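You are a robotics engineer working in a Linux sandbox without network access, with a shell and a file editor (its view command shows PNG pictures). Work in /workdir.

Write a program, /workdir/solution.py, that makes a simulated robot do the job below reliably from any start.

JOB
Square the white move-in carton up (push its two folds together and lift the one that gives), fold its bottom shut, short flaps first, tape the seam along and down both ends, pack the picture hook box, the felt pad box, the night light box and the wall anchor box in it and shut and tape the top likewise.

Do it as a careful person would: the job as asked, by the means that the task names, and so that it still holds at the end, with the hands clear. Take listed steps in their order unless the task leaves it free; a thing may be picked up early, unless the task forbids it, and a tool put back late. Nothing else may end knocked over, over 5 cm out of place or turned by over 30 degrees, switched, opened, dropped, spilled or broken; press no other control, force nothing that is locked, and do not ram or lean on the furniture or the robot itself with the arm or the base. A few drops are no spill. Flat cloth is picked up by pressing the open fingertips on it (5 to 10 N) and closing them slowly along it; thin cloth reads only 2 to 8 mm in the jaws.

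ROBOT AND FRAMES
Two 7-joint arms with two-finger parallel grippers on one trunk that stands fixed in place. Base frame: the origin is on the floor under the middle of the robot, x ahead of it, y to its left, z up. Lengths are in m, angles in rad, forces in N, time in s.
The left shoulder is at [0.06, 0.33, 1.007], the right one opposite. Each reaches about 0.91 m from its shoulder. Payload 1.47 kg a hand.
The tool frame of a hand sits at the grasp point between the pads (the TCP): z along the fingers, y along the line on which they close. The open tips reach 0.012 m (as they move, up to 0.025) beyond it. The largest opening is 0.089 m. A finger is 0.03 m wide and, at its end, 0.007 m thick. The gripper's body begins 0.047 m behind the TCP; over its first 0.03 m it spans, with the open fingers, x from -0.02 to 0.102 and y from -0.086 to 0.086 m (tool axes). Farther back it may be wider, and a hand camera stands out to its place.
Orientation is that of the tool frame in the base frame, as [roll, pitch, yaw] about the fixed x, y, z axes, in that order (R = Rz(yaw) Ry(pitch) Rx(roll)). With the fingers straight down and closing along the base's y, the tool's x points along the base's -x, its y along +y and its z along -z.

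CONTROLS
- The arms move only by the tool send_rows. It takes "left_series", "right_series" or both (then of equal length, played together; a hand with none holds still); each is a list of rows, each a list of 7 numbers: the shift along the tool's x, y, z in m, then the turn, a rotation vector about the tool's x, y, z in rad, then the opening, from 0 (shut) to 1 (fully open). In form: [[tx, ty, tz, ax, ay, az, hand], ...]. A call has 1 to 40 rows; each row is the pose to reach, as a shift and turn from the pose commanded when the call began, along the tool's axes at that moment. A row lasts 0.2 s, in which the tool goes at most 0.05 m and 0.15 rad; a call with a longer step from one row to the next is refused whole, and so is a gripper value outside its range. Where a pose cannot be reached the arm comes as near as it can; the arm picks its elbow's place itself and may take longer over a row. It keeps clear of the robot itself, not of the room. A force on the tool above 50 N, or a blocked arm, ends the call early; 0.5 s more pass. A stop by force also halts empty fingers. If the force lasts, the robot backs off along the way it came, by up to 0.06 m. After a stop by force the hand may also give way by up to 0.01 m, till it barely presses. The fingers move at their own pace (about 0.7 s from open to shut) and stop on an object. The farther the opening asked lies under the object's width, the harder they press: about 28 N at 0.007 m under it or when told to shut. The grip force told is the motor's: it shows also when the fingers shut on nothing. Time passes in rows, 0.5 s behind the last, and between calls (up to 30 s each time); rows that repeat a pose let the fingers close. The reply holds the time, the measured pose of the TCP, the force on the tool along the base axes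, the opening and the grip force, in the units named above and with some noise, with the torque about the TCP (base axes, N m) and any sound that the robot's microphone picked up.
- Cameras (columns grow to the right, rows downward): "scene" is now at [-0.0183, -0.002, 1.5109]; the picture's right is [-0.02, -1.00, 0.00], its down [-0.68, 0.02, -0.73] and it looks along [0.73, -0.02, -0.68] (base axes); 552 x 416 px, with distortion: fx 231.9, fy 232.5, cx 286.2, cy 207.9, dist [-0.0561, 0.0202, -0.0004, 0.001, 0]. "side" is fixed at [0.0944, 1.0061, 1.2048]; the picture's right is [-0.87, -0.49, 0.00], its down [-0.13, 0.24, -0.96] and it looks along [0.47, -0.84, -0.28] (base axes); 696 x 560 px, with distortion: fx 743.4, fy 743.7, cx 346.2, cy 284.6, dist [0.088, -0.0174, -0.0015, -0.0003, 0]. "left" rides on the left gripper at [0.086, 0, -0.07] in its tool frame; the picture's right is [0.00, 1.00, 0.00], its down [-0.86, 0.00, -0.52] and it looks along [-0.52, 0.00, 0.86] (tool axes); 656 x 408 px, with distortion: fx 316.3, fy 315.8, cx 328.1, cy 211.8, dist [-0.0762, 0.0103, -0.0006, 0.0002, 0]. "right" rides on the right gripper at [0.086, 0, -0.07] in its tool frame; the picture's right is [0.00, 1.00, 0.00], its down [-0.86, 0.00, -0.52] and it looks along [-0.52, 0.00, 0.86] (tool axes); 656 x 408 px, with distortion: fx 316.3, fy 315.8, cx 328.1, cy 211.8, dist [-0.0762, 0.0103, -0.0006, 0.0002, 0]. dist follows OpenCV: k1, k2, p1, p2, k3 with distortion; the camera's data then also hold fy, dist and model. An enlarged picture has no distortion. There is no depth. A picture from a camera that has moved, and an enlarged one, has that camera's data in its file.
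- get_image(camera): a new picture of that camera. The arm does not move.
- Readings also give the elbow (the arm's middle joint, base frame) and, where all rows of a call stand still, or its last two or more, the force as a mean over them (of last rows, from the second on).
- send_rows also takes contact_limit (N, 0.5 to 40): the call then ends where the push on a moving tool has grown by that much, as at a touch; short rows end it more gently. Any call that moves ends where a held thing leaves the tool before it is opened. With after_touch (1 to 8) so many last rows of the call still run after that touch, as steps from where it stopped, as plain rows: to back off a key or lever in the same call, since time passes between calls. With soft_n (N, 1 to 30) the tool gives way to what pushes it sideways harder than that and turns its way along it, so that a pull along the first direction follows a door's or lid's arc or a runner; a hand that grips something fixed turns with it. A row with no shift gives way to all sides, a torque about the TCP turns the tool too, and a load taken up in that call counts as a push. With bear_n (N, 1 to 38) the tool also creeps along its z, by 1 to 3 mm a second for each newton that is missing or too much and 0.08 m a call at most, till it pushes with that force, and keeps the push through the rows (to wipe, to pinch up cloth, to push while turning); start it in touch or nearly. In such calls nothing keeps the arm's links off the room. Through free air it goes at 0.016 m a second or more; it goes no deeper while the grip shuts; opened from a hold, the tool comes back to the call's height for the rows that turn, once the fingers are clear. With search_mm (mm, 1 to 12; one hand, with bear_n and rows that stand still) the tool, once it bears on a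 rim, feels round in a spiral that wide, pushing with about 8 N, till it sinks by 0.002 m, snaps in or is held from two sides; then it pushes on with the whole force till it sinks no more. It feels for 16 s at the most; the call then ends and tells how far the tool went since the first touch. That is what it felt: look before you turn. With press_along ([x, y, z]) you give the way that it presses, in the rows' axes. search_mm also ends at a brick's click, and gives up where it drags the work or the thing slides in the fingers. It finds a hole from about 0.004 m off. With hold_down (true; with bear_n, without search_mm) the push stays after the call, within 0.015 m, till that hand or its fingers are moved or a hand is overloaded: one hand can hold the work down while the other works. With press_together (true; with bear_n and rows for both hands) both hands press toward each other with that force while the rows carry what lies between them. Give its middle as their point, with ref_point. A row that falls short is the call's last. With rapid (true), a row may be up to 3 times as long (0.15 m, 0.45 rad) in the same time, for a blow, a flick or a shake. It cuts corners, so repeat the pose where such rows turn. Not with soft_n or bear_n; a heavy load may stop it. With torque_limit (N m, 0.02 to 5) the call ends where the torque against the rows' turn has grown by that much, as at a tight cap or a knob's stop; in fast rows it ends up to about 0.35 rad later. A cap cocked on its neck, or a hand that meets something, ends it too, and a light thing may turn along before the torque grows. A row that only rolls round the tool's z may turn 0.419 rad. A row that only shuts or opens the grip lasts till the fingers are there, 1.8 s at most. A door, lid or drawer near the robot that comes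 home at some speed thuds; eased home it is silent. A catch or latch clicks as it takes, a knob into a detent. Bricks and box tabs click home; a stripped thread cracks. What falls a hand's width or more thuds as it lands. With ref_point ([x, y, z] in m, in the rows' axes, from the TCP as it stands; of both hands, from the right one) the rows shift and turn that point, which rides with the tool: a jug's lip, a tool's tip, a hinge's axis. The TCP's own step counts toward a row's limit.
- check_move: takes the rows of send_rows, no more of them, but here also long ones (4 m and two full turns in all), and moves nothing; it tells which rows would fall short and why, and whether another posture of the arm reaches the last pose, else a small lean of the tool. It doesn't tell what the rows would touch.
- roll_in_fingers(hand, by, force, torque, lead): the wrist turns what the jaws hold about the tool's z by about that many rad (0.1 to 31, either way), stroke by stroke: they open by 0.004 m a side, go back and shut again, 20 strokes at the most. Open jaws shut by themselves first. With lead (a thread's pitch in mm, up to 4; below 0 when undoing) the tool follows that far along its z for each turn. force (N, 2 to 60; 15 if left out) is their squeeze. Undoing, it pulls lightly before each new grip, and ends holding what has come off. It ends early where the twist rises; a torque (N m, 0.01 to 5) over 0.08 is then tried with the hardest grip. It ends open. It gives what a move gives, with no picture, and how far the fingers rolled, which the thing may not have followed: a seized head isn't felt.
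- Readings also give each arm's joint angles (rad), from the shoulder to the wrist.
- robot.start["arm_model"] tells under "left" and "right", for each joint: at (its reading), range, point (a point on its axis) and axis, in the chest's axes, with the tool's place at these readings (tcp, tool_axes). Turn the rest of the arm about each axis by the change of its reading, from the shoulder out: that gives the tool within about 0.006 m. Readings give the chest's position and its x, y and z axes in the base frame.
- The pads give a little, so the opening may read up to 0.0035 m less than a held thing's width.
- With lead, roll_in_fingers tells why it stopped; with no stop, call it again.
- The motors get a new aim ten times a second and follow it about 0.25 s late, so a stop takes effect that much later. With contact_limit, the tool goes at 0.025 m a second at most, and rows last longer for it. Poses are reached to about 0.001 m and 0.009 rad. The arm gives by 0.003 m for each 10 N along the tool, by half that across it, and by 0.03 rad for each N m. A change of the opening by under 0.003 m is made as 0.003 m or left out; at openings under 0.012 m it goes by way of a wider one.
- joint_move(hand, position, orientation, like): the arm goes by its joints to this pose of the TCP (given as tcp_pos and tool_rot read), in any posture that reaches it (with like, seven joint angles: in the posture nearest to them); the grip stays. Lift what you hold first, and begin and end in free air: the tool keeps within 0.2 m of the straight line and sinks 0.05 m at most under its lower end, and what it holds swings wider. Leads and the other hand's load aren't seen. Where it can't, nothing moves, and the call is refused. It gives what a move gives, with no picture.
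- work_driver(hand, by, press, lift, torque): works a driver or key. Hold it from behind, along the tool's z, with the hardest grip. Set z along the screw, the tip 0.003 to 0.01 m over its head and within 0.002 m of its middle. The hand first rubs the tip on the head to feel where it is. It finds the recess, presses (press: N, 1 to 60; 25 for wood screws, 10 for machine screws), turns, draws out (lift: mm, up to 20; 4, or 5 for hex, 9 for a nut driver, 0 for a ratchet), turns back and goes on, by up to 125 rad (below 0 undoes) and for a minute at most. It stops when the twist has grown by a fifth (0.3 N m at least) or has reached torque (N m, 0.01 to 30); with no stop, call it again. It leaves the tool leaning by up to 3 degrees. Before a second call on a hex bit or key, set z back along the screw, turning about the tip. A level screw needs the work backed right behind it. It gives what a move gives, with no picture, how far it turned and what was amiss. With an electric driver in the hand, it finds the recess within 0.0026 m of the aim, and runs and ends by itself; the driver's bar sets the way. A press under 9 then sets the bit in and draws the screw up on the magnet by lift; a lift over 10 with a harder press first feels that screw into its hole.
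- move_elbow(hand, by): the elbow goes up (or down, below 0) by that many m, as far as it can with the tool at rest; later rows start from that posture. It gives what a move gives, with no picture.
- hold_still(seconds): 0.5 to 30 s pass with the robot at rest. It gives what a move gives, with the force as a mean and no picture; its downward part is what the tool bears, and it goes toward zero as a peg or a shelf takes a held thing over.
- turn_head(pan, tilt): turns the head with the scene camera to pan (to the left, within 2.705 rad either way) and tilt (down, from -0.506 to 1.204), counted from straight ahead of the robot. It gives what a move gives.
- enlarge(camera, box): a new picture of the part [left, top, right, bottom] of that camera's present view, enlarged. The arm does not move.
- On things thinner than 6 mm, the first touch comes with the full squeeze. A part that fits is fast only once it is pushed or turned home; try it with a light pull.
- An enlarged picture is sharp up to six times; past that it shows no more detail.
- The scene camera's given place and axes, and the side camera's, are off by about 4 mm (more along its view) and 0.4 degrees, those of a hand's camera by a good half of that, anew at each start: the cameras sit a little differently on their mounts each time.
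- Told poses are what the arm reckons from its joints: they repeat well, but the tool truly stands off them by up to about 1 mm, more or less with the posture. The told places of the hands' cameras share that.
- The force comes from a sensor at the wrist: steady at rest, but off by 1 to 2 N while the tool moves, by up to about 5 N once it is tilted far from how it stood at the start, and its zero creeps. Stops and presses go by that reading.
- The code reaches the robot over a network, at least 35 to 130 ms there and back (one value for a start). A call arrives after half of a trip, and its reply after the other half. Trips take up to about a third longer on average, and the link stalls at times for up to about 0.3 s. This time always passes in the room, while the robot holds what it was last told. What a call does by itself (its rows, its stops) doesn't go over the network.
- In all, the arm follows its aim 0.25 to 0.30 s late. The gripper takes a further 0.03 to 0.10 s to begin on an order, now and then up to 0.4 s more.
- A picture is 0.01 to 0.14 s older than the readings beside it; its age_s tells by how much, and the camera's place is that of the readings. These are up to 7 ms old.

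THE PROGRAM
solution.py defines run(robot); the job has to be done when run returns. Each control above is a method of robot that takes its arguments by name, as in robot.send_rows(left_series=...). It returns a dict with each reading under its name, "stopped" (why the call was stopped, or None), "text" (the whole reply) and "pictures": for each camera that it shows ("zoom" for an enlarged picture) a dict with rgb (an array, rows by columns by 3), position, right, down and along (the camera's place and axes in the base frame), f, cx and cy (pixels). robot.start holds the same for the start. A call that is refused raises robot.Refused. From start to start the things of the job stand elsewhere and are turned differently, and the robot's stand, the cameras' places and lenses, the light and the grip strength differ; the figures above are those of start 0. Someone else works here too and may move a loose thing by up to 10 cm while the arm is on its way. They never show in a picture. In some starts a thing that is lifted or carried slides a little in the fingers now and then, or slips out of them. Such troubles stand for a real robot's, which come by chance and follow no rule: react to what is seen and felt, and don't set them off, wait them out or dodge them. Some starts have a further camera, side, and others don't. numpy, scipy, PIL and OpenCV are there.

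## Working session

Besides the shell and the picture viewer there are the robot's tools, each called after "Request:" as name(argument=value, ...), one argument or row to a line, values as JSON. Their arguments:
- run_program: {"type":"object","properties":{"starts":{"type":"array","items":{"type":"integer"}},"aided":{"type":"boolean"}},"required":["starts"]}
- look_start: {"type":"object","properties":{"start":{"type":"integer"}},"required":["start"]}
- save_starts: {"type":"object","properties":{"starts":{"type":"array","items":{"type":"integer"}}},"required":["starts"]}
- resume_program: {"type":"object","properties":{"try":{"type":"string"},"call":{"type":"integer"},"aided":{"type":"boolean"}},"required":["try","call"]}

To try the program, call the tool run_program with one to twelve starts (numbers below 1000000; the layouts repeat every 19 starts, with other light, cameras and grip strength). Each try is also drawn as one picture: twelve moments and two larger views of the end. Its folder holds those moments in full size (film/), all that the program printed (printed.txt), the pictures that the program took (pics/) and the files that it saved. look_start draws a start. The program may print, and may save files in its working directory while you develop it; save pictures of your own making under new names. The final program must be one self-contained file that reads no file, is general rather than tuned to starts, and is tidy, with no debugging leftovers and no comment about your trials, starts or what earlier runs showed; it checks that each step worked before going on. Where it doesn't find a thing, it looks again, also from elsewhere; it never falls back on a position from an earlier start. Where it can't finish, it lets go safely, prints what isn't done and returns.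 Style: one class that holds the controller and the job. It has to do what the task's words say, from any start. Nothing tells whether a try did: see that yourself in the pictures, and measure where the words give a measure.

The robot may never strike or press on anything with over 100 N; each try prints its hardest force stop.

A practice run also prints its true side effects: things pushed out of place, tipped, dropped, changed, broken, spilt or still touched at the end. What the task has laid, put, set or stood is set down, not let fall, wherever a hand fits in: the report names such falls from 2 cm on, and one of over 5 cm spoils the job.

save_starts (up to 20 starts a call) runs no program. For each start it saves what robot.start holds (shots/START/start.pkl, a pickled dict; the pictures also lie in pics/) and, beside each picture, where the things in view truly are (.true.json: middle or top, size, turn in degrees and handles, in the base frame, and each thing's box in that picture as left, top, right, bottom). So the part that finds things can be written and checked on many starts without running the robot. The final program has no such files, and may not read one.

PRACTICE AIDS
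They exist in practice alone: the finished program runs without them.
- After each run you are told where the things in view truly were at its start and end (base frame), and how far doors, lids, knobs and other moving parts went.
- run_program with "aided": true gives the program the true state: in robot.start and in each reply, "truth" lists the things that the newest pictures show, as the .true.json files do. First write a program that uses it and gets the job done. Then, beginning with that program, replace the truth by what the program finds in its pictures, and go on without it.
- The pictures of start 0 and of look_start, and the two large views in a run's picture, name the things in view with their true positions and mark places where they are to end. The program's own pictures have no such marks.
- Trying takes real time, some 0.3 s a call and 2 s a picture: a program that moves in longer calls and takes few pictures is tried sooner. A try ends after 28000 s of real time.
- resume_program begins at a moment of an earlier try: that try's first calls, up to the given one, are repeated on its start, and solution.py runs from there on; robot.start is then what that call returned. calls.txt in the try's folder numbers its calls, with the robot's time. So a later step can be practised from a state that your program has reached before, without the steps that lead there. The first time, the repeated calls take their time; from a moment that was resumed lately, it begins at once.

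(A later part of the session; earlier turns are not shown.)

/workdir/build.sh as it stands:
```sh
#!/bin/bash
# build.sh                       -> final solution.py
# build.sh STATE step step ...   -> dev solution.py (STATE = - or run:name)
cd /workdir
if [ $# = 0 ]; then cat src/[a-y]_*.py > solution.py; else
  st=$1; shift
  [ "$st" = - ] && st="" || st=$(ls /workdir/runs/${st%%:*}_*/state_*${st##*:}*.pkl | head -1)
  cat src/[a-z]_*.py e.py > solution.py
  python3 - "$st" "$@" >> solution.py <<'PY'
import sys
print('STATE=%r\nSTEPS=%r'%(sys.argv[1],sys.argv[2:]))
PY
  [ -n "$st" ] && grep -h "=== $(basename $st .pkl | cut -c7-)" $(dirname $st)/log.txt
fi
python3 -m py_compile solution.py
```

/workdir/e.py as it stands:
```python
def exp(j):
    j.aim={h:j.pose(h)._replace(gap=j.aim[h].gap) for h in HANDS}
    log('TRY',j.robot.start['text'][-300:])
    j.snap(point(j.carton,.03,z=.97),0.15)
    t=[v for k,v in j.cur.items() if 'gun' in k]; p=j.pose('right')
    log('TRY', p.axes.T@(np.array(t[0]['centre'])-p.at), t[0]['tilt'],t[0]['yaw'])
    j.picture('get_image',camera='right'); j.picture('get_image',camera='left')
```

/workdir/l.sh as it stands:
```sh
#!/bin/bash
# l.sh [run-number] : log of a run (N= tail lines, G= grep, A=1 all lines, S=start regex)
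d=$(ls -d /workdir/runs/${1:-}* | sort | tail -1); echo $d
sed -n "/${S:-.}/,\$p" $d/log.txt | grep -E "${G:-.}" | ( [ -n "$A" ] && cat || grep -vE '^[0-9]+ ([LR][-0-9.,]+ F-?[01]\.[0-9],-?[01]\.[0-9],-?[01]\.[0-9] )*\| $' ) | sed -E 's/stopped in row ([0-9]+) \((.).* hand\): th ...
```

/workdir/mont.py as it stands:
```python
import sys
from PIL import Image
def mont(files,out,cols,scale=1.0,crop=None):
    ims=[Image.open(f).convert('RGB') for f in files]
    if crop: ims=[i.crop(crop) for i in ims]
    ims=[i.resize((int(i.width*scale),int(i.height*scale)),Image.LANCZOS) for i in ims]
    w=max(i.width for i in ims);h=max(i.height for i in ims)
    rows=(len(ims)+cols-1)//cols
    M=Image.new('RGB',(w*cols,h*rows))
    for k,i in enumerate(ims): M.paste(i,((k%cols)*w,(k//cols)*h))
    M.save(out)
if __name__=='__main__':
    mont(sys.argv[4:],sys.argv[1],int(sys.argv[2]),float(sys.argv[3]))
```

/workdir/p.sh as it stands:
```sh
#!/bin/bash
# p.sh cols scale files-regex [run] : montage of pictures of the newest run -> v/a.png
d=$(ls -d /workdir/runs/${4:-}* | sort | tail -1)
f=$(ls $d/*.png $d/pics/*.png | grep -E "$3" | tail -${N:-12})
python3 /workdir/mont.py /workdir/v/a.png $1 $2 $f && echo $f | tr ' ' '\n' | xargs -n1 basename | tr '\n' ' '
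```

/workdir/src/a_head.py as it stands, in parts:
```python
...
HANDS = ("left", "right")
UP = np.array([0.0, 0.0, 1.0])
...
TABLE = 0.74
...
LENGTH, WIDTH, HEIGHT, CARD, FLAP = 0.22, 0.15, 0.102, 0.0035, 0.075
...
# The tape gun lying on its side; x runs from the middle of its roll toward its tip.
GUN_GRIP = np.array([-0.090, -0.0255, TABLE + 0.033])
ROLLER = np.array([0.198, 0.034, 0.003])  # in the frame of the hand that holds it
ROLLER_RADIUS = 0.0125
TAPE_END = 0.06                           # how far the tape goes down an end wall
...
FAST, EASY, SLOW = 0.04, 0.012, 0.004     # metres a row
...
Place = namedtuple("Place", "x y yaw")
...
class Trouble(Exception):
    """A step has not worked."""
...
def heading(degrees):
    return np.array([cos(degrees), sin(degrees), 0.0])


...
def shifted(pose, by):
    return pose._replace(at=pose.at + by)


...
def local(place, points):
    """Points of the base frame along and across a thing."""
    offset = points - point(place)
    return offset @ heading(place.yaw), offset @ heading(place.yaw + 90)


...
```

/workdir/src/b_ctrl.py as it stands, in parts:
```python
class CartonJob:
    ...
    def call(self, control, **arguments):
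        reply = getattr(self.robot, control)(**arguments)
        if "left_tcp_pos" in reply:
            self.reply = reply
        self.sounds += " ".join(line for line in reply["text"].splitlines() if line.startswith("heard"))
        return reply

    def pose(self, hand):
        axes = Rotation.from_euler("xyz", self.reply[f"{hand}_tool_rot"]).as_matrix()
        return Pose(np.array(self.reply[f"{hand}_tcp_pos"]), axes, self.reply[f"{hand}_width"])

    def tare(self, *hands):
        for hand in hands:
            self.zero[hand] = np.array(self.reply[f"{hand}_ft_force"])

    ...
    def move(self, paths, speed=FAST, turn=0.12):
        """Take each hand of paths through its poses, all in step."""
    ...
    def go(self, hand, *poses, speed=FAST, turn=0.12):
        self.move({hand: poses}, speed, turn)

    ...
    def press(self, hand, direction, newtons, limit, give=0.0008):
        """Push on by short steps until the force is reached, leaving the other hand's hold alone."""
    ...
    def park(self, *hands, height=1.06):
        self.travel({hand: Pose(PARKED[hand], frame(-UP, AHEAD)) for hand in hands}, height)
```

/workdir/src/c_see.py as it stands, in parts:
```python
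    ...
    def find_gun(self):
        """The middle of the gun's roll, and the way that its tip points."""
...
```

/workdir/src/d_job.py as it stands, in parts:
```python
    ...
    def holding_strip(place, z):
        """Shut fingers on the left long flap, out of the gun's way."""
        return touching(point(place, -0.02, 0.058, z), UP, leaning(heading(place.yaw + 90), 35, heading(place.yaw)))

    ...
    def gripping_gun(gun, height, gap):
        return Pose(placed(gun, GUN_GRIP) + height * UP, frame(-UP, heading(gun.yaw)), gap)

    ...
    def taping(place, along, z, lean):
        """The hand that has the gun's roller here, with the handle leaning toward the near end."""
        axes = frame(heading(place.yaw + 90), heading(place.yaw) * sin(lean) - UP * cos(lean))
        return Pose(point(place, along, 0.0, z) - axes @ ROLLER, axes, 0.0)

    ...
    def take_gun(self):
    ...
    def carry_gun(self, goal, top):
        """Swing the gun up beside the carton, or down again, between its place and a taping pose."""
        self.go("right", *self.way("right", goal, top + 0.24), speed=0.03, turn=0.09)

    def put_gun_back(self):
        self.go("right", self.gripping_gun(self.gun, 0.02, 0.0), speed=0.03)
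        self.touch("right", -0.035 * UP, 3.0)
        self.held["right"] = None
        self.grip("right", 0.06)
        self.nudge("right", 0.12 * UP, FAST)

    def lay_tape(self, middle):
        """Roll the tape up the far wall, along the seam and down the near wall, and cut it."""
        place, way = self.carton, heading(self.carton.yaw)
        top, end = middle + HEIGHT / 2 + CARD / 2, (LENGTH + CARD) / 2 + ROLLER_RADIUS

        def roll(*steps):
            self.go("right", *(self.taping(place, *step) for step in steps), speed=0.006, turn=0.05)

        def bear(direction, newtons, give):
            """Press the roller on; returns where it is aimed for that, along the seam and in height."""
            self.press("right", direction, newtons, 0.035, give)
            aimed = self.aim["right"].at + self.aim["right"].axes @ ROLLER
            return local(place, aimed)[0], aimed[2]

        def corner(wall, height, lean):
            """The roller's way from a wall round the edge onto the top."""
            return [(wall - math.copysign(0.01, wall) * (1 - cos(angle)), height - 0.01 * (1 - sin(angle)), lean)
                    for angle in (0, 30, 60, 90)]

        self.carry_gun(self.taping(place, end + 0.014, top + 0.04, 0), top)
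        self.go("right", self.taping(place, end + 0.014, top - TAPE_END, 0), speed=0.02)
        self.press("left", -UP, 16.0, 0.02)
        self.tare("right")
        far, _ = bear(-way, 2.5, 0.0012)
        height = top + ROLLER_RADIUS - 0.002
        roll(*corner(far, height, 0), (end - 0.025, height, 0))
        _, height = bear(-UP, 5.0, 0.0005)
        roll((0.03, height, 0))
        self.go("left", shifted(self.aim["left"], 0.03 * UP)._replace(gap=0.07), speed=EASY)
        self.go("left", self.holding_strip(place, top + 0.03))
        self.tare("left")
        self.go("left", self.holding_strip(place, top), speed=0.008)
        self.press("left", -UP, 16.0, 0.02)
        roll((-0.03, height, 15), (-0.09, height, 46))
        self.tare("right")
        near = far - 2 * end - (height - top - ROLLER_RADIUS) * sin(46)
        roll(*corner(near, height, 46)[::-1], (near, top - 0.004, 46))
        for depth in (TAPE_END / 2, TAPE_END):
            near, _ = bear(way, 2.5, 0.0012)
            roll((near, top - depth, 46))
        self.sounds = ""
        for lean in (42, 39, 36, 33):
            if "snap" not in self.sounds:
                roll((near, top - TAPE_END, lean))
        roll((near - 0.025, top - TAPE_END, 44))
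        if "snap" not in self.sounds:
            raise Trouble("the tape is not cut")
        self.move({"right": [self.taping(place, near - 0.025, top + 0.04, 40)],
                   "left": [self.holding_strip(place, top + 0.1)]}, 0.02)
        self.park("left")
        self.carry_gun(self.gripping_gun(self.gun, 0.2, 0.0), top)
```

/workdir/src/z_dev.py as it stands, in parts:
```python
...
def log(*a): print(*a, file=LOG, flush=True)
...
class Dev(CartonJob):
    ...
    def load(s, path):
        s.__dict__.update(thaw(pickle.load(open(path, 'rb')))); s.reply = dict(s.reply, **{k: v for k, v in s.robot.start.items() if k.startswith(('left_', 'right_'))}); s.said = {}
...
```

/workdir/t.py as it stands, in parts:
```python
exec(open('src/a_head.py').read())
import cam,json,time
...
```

```bash
cd /workdir; ls runs/047_start0/film runs/039_start0/film; cat runs/047_start0/printed.txt | head; cat runs/047_start0/log.txt | cut -c1-400 | head
```

```text
runs/039_start0/film:
00_262s.png
01_262s.png
02_276s.png
03_276s.png
04_276s.png
05_276s.png
06_292s.png
07_292s.png
08_292s.png
09_292s.png
10_294s.png
11_294s.png

runs/047_start0/film:
00_262s.png
01_262s.png
02_262s.png
03_276s.png
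04_276s.png
05_276s.png
06_276s.png
07_276s.png
08_276s.png
09_289s.png
10_289s.png
11_289s.png
=== 0_exp call 122 t=264 carton (0.6210,-0.1235,-26.7)
TRY ngles: [0.243, 0.236, -0.311, 1.897, 1.85, 1.262, 0.988]
right_elbow: [0.1779, -0.3179, 1.28]
right joints allow a turn about the tool's z of: [1.92, -4.014]
chest position: [-0.0, -0.0001, 1.0069]
chest axes: [[1.0, 0.0, 0.0002], [0.0, 1.0, 0.0], [-0.0002, 0.0, 1.0]]
head pan, tilt: [-0.119, 0.867]
123 enlarge | C=0.587,-0.193,0.866/-27/90 kbf=86 ktf=2 fbf=85 ftf=1 lbf=98 lw=88 rbf=90 pad=0.690,0.264,0.763/-172/0 ligh=0.820,0.182,0.768/-172/0 hook=0.805,0.281,0.766/-172/0 anch=0.705,0.165,0.765/-172/0
TRY [ 0.3366 -0.2778 -0.0871] 90 85.0
=== end call 125 t=264 carton (0.6210,-0.1235,-26.7)
```

View /workdir/runs/047_start0/film.png

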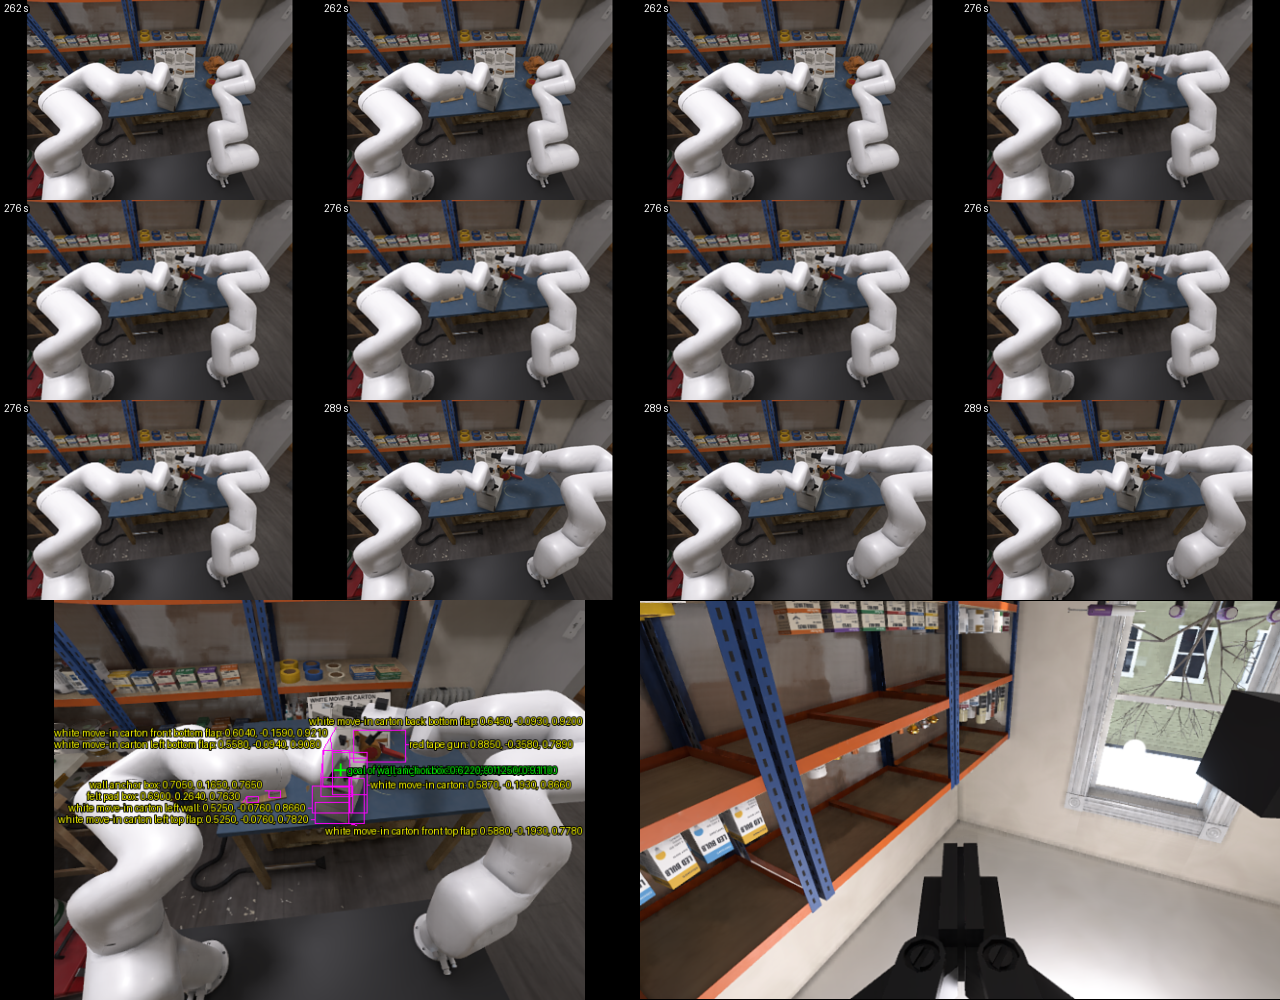

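```bash
cd /workdir; for r in 043 044 046; do N=32 W=170 ./l.sh $r; done; sed -n '/^def exp/,$p' runs/046_start0/solution.py | head -40
```

```text
/workdir/runs/043_start0
=== 0_exp call 122 t=264 carton (0.6210,-0.1235,-26.7)
123 L0.567,-0.101,0.943 F2.8,-0.6,-14.5 w0.0612 R0.733,-0.345,1.159 F1.0,3.9,4.4 w0.0220 | C=0.587,-0.193,0.866/-27/90 kbf=90 ktf=2 fbf=90 ftf=1 lbf=98 lw=88 rbf=90 pad=0
124 R0.772,-0.203,1.158 F0.8,4.5,5.0 w0.0220 | 
try -2.5 0
125 R0.766,-0.202,1.058 F0.2,4.6,4.1 w0.0220 | 
126 R0.759,-0.199,1.102 F-3.1,1.8,0.8 w0.0220 heard: rip | 
=== end call 126 t=278 carton (0.6210,-0.1235,-26.7)
/workdir/runs/044_start0
136 R0.767,-0.202,1.102 F0.0,-0.4,-0.1 w0.0220 | 
137 R0.767,-0.202,1.057 F0.1,-0.2,0.0 w0.0220 | 
138 R0.760,-0.199,1.102 F-2.3,1.5,0.1 w0.0220 | 
TRY -2  [-2.3  1.5  0.1] [-0.34 -0.49 -0.07]
139 R0.766,-0.201,1.102 F0.4,0.0,-0.3 w0.0220 | 
140 R0.766,-0.203,1.058 F-0.1,-0.3,-0.2 w0.0220 | 
141 R0.758,-0.199,1.102 F-3.2,2.0,0.6 w0.0220 | 
TRY -2.5  [-3.2  2.   0.6] [-0.33 -0.64  0.06]
142 R0.767,-0.202,1.103 F-0.3,0.2,-0.2 w0.0220 | 
143 R0.779,-0.205,1.236 F0.1,0.6,0.2 w0.0220 | 
TRY away 
144 R0.764,-0.205,1.057 F0.3,-0.1,0.4 w0.0220 | 
145 R0.757,-0.202,1.103 F-3.3,1.9,0.0 w0.0220 | 
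TRY -8  [-3.3  1.9  0. ] [-0.32 -0.59  0.08]
146 R0.765,-0.204,1.102 F-1.0,0.5,-0.5 w0.0220 | 
147 R0.765,-0.205,1.057 F0.0,0.2,-0.7 w0.0220 | 
148 R0.758,-0.202,1.102 F-3.5,2.1,0.9 w0.0220 heard: rip | 
TRY -6.5 heard: rip [-3.5  2.1  0.9] [-0.32 -0.65  0.12]
149 R0.778,-0.205,1.237 F-0.5,-0.1,0.4 w0.0220 heard: snap | 
TRY away heard: ripheard: snap
150 R0.725,-0.202,1.141 F-0.4,0.1,0.1 w0.0220 | 
151 R0.685,-0.183,1.130 F-0.3,0.8,-7.3 w0.0220 heard: rip, rip | rbf=92
TRY top 6 heard: rip, rip [-0.3  0.8 -7.3] [ 0.13  0.05 -0.02]
152 R0.684,-0.182,1.265 F-0.2,0.7,0.6 w0.0220 heard: snap | C=0.588,-0.193,0.866/-27/90
TRY away heard: rip, ripheard: snap
153 R0.744,-0.165,1.141 F0.1,0.2,-0.1 w0.0220 | 
154 R0.704,-0.145,1.133 F-1.1,0.4,-9.7 w0.0220 heard: rip, rip | 
TRY top -6 heard: rip, rip [-1.1  0.4 -9.7] [0.   0.07 0.  ]
155 R0.703,-0.146,1.266 F0.4,-0.3,-0.2 w0.0220 heard: snap | 
TRY away heard: rip, ripheard: snap
TRY 85 -117.0
=== end call 156 t=323 carton (0.6210,-0.1235,-26.7)
/workdir/runs/046_start0
308 R0.739,-0.185,1.129 F0.0,0.4,-5.1 w0.0220 | 
310 R0.738,-0.185,1.129 F-0.1,0.3,-4.0 w0.0220 | 
312 R0.738,-0.185,1.129 F-0.2,0.4,-5.8 w0.0220 | 
314 R0.738,-0.185,1.129 F-0.5,0.4,-6.8 w0.0220 | 
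316 R0.738,-0.185,1.129 F-0.5,0.4,-6.7 w0.0220 | 
318 R0.738,-0.185,1.129 F-0.4,0.3,-6.8 w0.0220 | 
320 R0.738,-0.185,1.129 F-0.4,0.3,-6.7 w0.0220 | 
322 R0.738,-0.186,1.129 F0.0,0.2,-5.1 w0.0220 | 
324 R0.738,-0.185,1.129 F0.0,0.0,-4.0 w0.0220 | 
326 R0.738,-0.185,1.129 F-0.3,0.2,-5.8 w0.0220 | 
328 R0.738,-0.185,1.129 F-0.3,0.1,-6.7 w0.0220 | 
330 R0.727,-0.180,1.129 F-0.6,0.6,-6.8 w0.0220 heard: rip | 
331 R0.715,-0.174,1.129 F-0.4,0.6,-7.7 w0.0220 heard: rip | 
332 L0.568,-0.101,0.943 F0.9,0.4,-13.0 w0.0612 R0.703,-0.169,1.129 F-0.3,0.6,-7.1 w0.0220 | 
333 R0.691,-0.163,1.129 F-0.8,0.5,-7.0 w0.0220 heard: rip | 
334 R0.680,-0.157,1.129 F-0.5,0.8,-7.9 w0.0220 heard: rip | 
335 R0.680,-0.157,1.267 F-0.1,-0.3,0.1 w0.0220 heard: snap | 
TRY top 6 [1, 1, 0, 1, 1] [-0.5  0.8 -7.9] heard: snap
336 R0.738,-0.186,1.137 F0.6,0.0,-0.3 w0.0220 | 
337 R0.738,-0.186,1.133 F-0.4,0.2,0.2 w0.0220 | 
339 R0.738,-0.186,1.129 F-0.3,0.1,0.0 w0.0220 | 
341 R0.738,-0.186,1.129 F-1.0,0.4,-5.6 w0.0220 heard: rip | 
343 R0.738,-0.186,1.129 F-0.9,0.6,-8.1 w0.0220 | 
345 R0.738,-0.186,1.130 F-1.1,0.6,-8.8 w0.0220 | 
347 R0.727,-0.180,1.129 F-1.2,0.8,-8.7 w0.0220 heard: rip | 
348 R0.715,-0.174,1.129 F-1.3,0.9,-9.0 w0.0220 heard: rip | 
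349 R0.704,-0.169,1.129 F-1.2,0.8,-9.2 w0.0220 | 
350 R0.692,-0.163,1.130 F-1.4,0.7,-9.0 w0.0220 heard: rip | 
351 R0.681,-0.157,1.129 F-1.4,0.9,-9.4 w0.0220 heard: rip | 
352 R0.680,-0.156,1.265 F-0.4,0.1,0.2 w0.0220 heard: snap | 
TRY top 9 [1, 1, 0, 1, 1] [-1.4  0.9 -9.4] heard: snap
=== end call 353 t=516 carton (0.6210,-0.1235,-26.7)
def exp(j):
    p0=j.carton; top=0.9187; end=0.12425; way=heading(p0.yaw)
    j.carry_gun(j.taping(p0, end + 0.014, top + 0.04, 0), top)
    def creep(d,f,give):
        for _ in range(25):
            m=f-j.force('right')@d
            if abs(m)<0.3: return
            j.nudge('right',d*np.clip(m*give,-.003,.003),0.002); j.wait(0.5)
    for lean,f,f2 in ((0,5,5),(-15,4,4),(-15,3.2,3.2),(-15,5.5,1.5),(-15,5.5,2.8)):
        j.go("right", j.taping(p0, end+0.005, top - 0.085, lean), speed=0.02); j.wait(.5)
        j.tare('right'); creep(-way,f,0.0008); creep(-way,f2,0.0008); out=[]
        for k in range(6):
            j.sounds=''; j.nudge('right',0.013*UP,0.006); out.append(j.sounds.count('rip'))
        F=j.force('right'); j.sounds=''
        j.go('right',j.taping(p0,end+0.02,top-0.008,lean),j.taping(p0,end+0.02,top+0.12,0)); log('TRY',lean,f,f2,out,F,j.sounds)
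    for f in (4,6,9):
        j.go('right',j.taping(p0,0.1,top+0.017,0),speed=0.02); j.tare('right'); creep(-UP,f,0.0004); out=[]
        for k in range(5):
            j.sounds=''; j.nudge('right',-0.013*way,0.006); out.append(j.sounds.count('rip'))
        F=j.force('right'); j.sounds=''
        j.nudge('right',UP*0.14,0.03); log('TRY top',f,out,F,j.sounds)
    j.snap(point(p0,.06,z=.92),0.15)
STATE='/workdir/runs/037_start0/state_4_lay_tape.pkl'
STEPS=['exp(j)']
```

```bash
cd /workdir
python3 - <<'E'
import re
p='src/a_head.py'; s=open(p).read()
s=s.replace("[-0.090, -0.0255, TABLE + 0.033]","[-0.078, -0.0255, TABLE + 0.033]").replace("[0.198, 0.034, 0.003]","[0.186, 0.034, 0.003]")
open(p,'w').write(s)
p='src/d_job.py'; s=open(p).read()
i=s.index("    def lay_tape(self, middle):")
s=s[:i]+'''    def lay_tape(self, middle):
        """Roll the tape up the far wall, along the seam and down the near wall, and cut it."""
        place, way = self.carton, heading(self.carton.yaw)
        top, end = middle + HEIGHT / 2 + CARD / 2, (LENGTH + CARD) / 2 + ROLLER_RADIUS

        def roll(*steps):
            self.go("right", *(self.taping(place, *step) for step in steps), speed=0.006, turn=0.05)

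        def bear(direction, newtons):
            """Press the roller on; returns where it is aimed for that, along the seam and in height."""
            self.press("right", direction, newtons, 0.035, 0.0004 if direction[2] else 0.0009)
            aimed = self.aim["right"].at + self.aim["right"].axes @ ROLLER
            return local(place, aimed)[0], aimed[2]

        def listen(stretch):
            if "rip" not in self.sounds:
                raise Trouble(f"no tape comes off on the {stretch}")
            self.sounds = ""

        self.carry_gun(self.taping(place, end + 0.014, top + 0.04, 0), top)
        self.go("right", self.taping(place, end + 0.014, top - TAPE_END, 0), speed=0.02)
        self.press("left", -UP, 16.0, 0.02)
        self.tare("right")
        self.sounds = ""
        for depth in (TAPE_END / 2, 0.0):
            far, _ = bear(-way, 5.0)
            roll((far, top - depth, 0))
        listen("far wall")
        clear = top + ROLLER_RADIUS + 0.003
        roll((far + 0.002, top + 0.007, 0), (far - 0.002, clear, 0), (far - 0.014, clear, 0))
        for along in (0.08, 0.03):
            _, height = bear(-UP, 7.0)
            roll((along, height, 0))
        listen("seam")
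        self.go("left", shifted(self.aim["left"], 0.03 * UP)._replace(gap=0.07), speed=EASY)
        self.go("left", self.holding_strip(place, top + 0.03))
        self.tare("left")
        self.go("left", self.holding_strip(place, top), speed=0.008)
        self.press("left", -UP, 16.0, 0.02)
        roll((-0.03, height, 15), (-0.09, height, 46))
        near = far - 2 * end + 0.005
        roll((near + 0.016, height, 46))
        listen("seam")
        roll((near + 0.008, height + 0.005, 46), (near - 0.004, height, 46), (near - 0.004, top - 0.004, 46))
        self.tare("right")
        for depth in (TAPE_END / 2, TAPE_END):
            near, _ = bear(way, 5.0)
            roll((near, top - depth, 46))
        listen("near wall")
        for lean in (42, 39, 36, 33):
            if "snap" not in self.sounds:
                roll((near, top - TAPE_END, lean))
        roll((near - 0.025, top - TAPE_END, 44))
        if "snap" not in self.sounds:
            raise Trouble("the tape is not cut")
        self.move({"right": [self.taping(place, near - 0.025, top + 0.04, 40)],
                   "left": [self.holding_strip(place, top + 0.1)]}, 0.02)
        self.park("left")
        self.carry_gun(self.gripping_gun(self.gun, 0.2, 0.0), top)
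'''
open(p,'w').write(s)
E
./build.sh 037:3_take take_gun 'j.picture("get_image",camera="right")' 'j.lay_tape(ON_FLAPS)' put_gun_back 'j.park("right")' 'j.snap(point(j.carton,z=.88),.16)'
```

```text
=== 3_take_gun call 116 t=253 carton (0.6210,-0.1235,-26.7)
```

Request:
resume_program(
  try="037_start0",
  call=116,
  aided=true,
)

```text
start 0: the program ran to its end; ended at 284 s after 19 calls; force stops 0; side effects: mk carton back bottom is still touched; mk carton front bottom is still touched; mk gun is still touched; picture: runs/048_start0/film.png
truly, at the start (base frame, m): white move-in carton middle [0.69, -0.23, 0.742], turned -90.0 degrees; picture hook box middle [0.805, 0.281, 0.766], turned -172.0 degrees; white move-in carton inside top [0.645, -0.23, 0.818], turned -90.0 degrees; felt pad box middle [0.69, 0.264, 0.763], turned -172.0 degrees; night light box middle [0.82, 0.182, 0.768], turned -172.0 degrees; wall anchor box middle [0.705, 0.165, 0.765], turned -172.0 degrees; white move-in carton left bottom flap middle [0.605, -0.195, 0.748], turned to 0.0 degrees (shut 90.0, open 0.0); white move-in carton front bottom flap middle [0.601, -0.23, 0.742], turned to 0.0 degrees (shut 90.0, open 0.0); white move-in carton back bottom flap middle [0.601, -0.38, 0.751], turned to 0.0 degrees (shut 90.0, open 0.0); white move-in carton right bottom flap middle [0.605, -0.415, 0.744], turned to -0.0 degrees (shut 90.0, open 0.0); white move-in carton left wall middle [0.69, -0.195, 0.748], turned to 2.0 degrees (shut 90.0, open 0.0); white move-in carton back wall middle [0.69, -0.38, 0.751], turned to 178.0 degrees (shut 90.0, open 0.0); white move-in carton left top flap middle [0.775, -0.195, 0.748], turned to 0.0 degrees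 (shut 90.0, open 0.0); white move-in carton front top flap middle [0.779, -0.23, 0.742], turned to 0.0 degrees (shut 90.0, open 0.0); white move-in carton back top flap middle [0.779, -0.38, 0.751], turned to 0.0 degrees (shut 90.0, open 0.0); spares board middle [0.755, 0.223, 0.744], turned -172.0 degrees
truly, at the end (base frame, m): white move-in carton middle [0.587, -0.194, 0.866], turned -27.0 degrees; picture hook box middle [0.805, 0.281, 0.766], turned -172.0 degrees; felt pad box middle [0.69, 0.264, 0.763], turned -172.0 degrees; night light box middle [0.82, 0.182, 0.768], turned -172.0 degrees; wall anchor box middle [0.705, 0.165, 0.765], turned -172.0 degrees; white move-in carton left bottom flap middle [0.557, -0.095, 0.908], turned to 97.5 degrees (shut 90.0, open 0.0); white move-in carton front bottom flap middle [0.604, -0.16, 0.917], turned to 90.3 degrees (shut 90.0, open 0.0); white move-in carton back bottom flap middle [0.644, -0.094, 0.917], turned to 90.3 degrees (shut 90.0, open 0.0); red tape gun middle [0.784, -0.177, 1.049], turned 63.0 degrees; white move-in carton left wall middle [0.524, -0.077, 0.866], turned to 87.7 degrees (shut 90.0, open 0.0); white move-in carton back wall middle [0.661, -0.06, 0.866], turned to 92.3 degrees (shut 90.0, open 0.0); white move-in carton right bottom flap middle [0.691, -0.159, 0.913], turned to 90.3 degrees (shut 90.0, open 0.0); white move-in carton left top flap middle [0.524, -0.077, 0.782], turned to -0.0 degrees (shut 90.0, open 0.0); white move-in carton front top flap middle [0.587, -0.193, 0.778], turned to 1.4 degrees (shut 90.0, open 0.0); white move-in carton right wall middle [0.724, -0.177, 0.866], turned to 87.7 degrees (shut 90.0, open 0.0); white move-in carton back top flap middle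 [0.661, -0.06, 0.778], turned to 1.3 degrees (shut 90.0, open 0.0)
truly, parts that move: white move-in carton left bottom flap turns from 90 (shut) to 0 (open) degrees: 0 at the start, 0 to 97.5 on the way, 97.5 at the end; white move-in carton front bottom flap turns from 90 (shut) to 0 (open) degrees: 0 at the start, 0 to 90.3 on the way, 90.3 at the end; white move-in carton back bottom flap turns from 90 (shut) to 0 (open) degrees: 0 at the start, -1.5 to 90.3 on the way, 90.3 at the end; white move-in carton right bottom flap turns from 90 (shut) to 0 (open) degrees: -0 at the start, -0 to 90.3 on the way, 90.3 at the end; white move-in carton left wall turns from 90 (shut) to 0 (open) degrees: 2 at the start, 2 to 87.7 on the way, 87.7 at the end; white move-in carton back wall turns from 90 (shut) to 0 (open) degrees: 178 at the start, 92.3 to 178 on the way, 92.3 at the end; white move-in carton left top flap turns from 90 (shut) to 0 (open) degrees: 0 at the start, 0 to 0 on the way, -0 at the end; white move-in carton front top flap turns from 90 (shut) to 0 (open) degrees: 0 at the start, 0 to 4.1 on the way, 1.4 at the end
```

```bash
cd /workdir; W=200 ./l.sh
```

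```text
/workdir/runs/048_start0
=== 0_take_gun call 116 t=253 carton (0.6210,-0.1235,-26.7)
117 L0.567,-0.101,0.943 F2.6,-0.4,-14.4 w0.0612 R0.671,-0.587,0.903 F-0.2,-1.1,0.2 | C=0.587,-0.193,0.866/-27/90 kbf=90 ktf=2 fbf=90 ftf=1 lbf=98 lw=88 rbf=90 pad=0.690,0.264,0.763/-172/0 ligh=0.820,0
  fit 1 (0.7485,-0.5604,0.8) -> (0.7550,-0.5634,0.7) seen 0.68 0.2s
121 R0.677,-0.591,0.774 F0.8,0.0,-0.2 w0.0220 | gun=0.720,-0.574,0.769/0/0
122 R0.676,-0.590,0.824 F0.3,-0.4,4.5 w0.0220 | 
=== 1_picture call 122 t=263 carton (0.6210,-0.1235,-26.7)
=== 2_lay_tape call 123 t=263 carton (0.6210,-0.1235,-26.7)
124 R0.736,-0.344,1.159 F0.7,2.4,4.8 w0.0220 | 
125 R0.773,-0.203,1.145 F0.6,3.9,4.7 w0.0220 | 
126 R0.772,-0.204,1.045 F0.9,3.7,4.3 w0.0220 | 
127 R0.769,-0.201,1.044 F-0.1,-0.1,0.4 w0.0220 | 
128 R0.765,-0.200,1.045 F-0.1,0.0,0.5 w0.0220 | 
129 R0.761,-0.198,1.045 F-1.8,0.9,0.7 w0.0220 | 
130 R0.759,-0.197,1.046 F-2.7,0.8,0.4 w0.0220 | 
131 R0.758,-0.197,1.046 F-3.6,0.8,0.4 w0.0220 | 
132 R0.757,-0.196,1.046 F-4.1,1.0,0.3 w0.0220 | 
133 R0.757,-0.196,1.075 F-4.0,1.1,0.5 w0.0220 | C=0.587,-0.194,0.866/-27/90
134 R0.756,-0.194,1.105 F-1.0,-1.1,0.0 w0.0220 | ktf=1
File "solution.py", line 1120, in lay_tape File "solution.py", line 1109, in listen <run_path>.Trouble: no tape comes off on the far wall
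=== fail call 134 t=284 carton (0.6210,-0.1235,-26.7)
```

```bash
cd /workdir; ./p.sh 2 1 'right|zoom'; python3 - <<'E'
import pickle,numpy as np
from scipy.spatial.transform import Rotation as R
d=pickle.load(open('runs/048_start0/state_fail.pkl','rb'))
print([ (k,v) for k,v in d['T'].items() if 'gun' in k])
r=d['reply']; A=R.from_euler('xyz',r['right_tool_rot']).as_matrix(); print(A.round(3), r['right_tcp_pos'], r['right_wrist_torque'])
g=[v for k,v in d['T'].items() if 'gun' in k][0]
print(A.T@(np.array([0.784,-0.177,1.049])-r['right_tcp_pos']))
E
```

```text
152_zoom.png 155_right.png 160_right.png 173_zoom.png [('red tape gun', {'name': 'red tape gun', 'centre': [0.784, -0.177, 1.049], 'size': [0.307, 0.125, 0.058], 'yaw': 63.0, 'tilt': 122, 'foot_top_z': [0.903, 1.195], 'handles': [[0.746, -0.213, 1.128]]})]
[[ 0.001 -0.893  0.449]
 [ 0.007  0.449  0.893]
 [-1.     0.002  0.006]] [0.7559, -0.1942, 1.1055] [0.24, 0.0, 0.18]
[ 0.05664072 -0.01750509  0.02762429]
```

View /workdir/v/a.png

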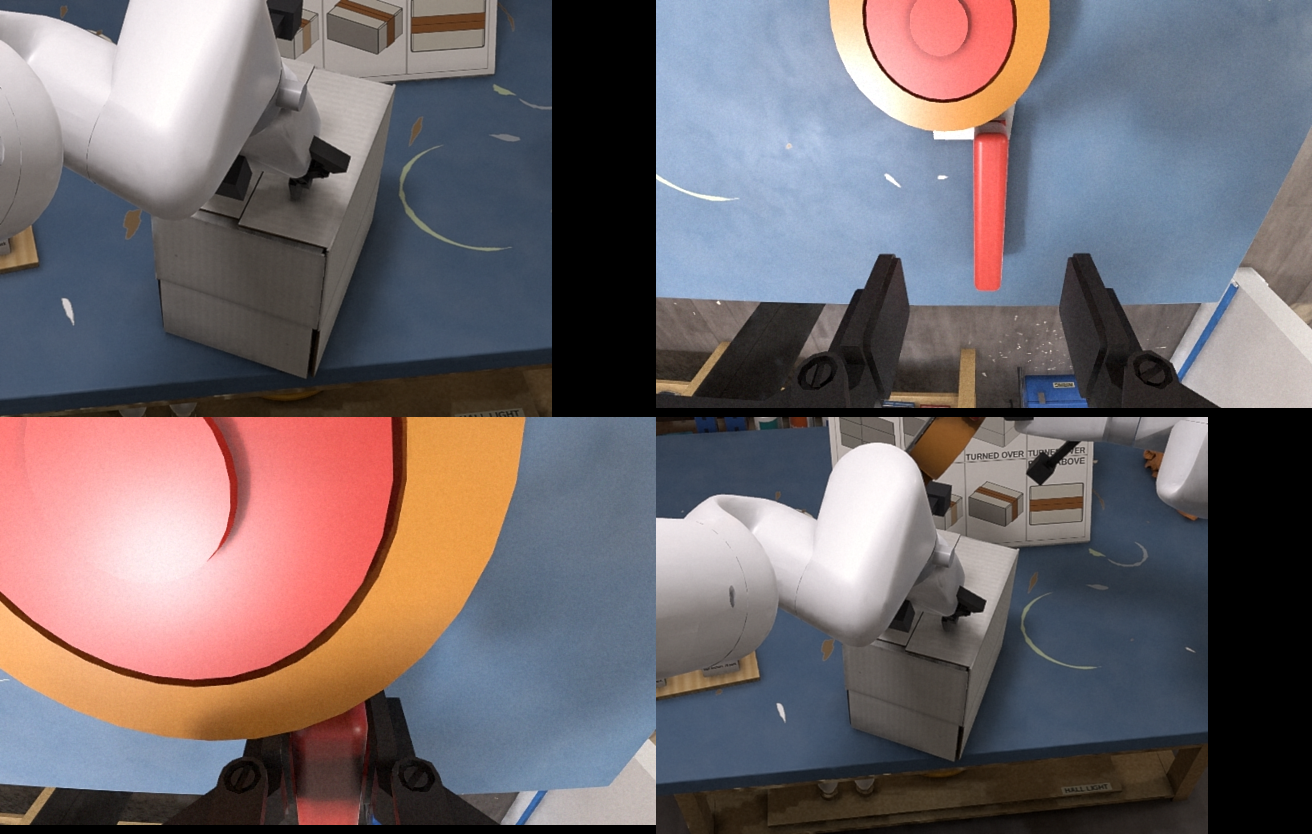

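```bash
cd /workdir; cat > e.py <<'E'
def inhand(j):
    t=[v for k,v in j.cur.items() if 'gun' in k]
    if not t: return None
    p=j.pose('right'); c=p.axes.T@(np.array(t[0]['centre'])-p.at); h=p.axes.T@(np.array(t[0]['centre'])-t[0]['handles'][0])
    return '%s ang %.0f w%.4f f%.0f t%.0f'%(np.round(c,3), math.degrees(math.atan2(h[2],h[0])), p.gap, j.reply['right_finger_force'], j.reply['clock'])
def exp(j):
    j.park(*HANDS,height=1.0); j.call("turn_head", pan=-0.12, tilt=0.87); j.gun=j.find_gun(); j.take_gun()
    log('TRY lifted',inhand(j))
    for k in range(5):
        try:
            j.carry_gun(j.taping(Place(0.58,-0.15,-24),0.13,0.96,0),0.918)
            log('TRY up',inhand(j))
            j.carry_gun(j.gripping_gun(j.gun,0.05,0.0),0.918)
            log('TRY down',inhand(j))
        except Trouble as e:
            log('TRY',e,inhand(j)); return
    j.put_gun_back()
E
./build.sh - 'exp(j)'
```

```text
(no output)
```

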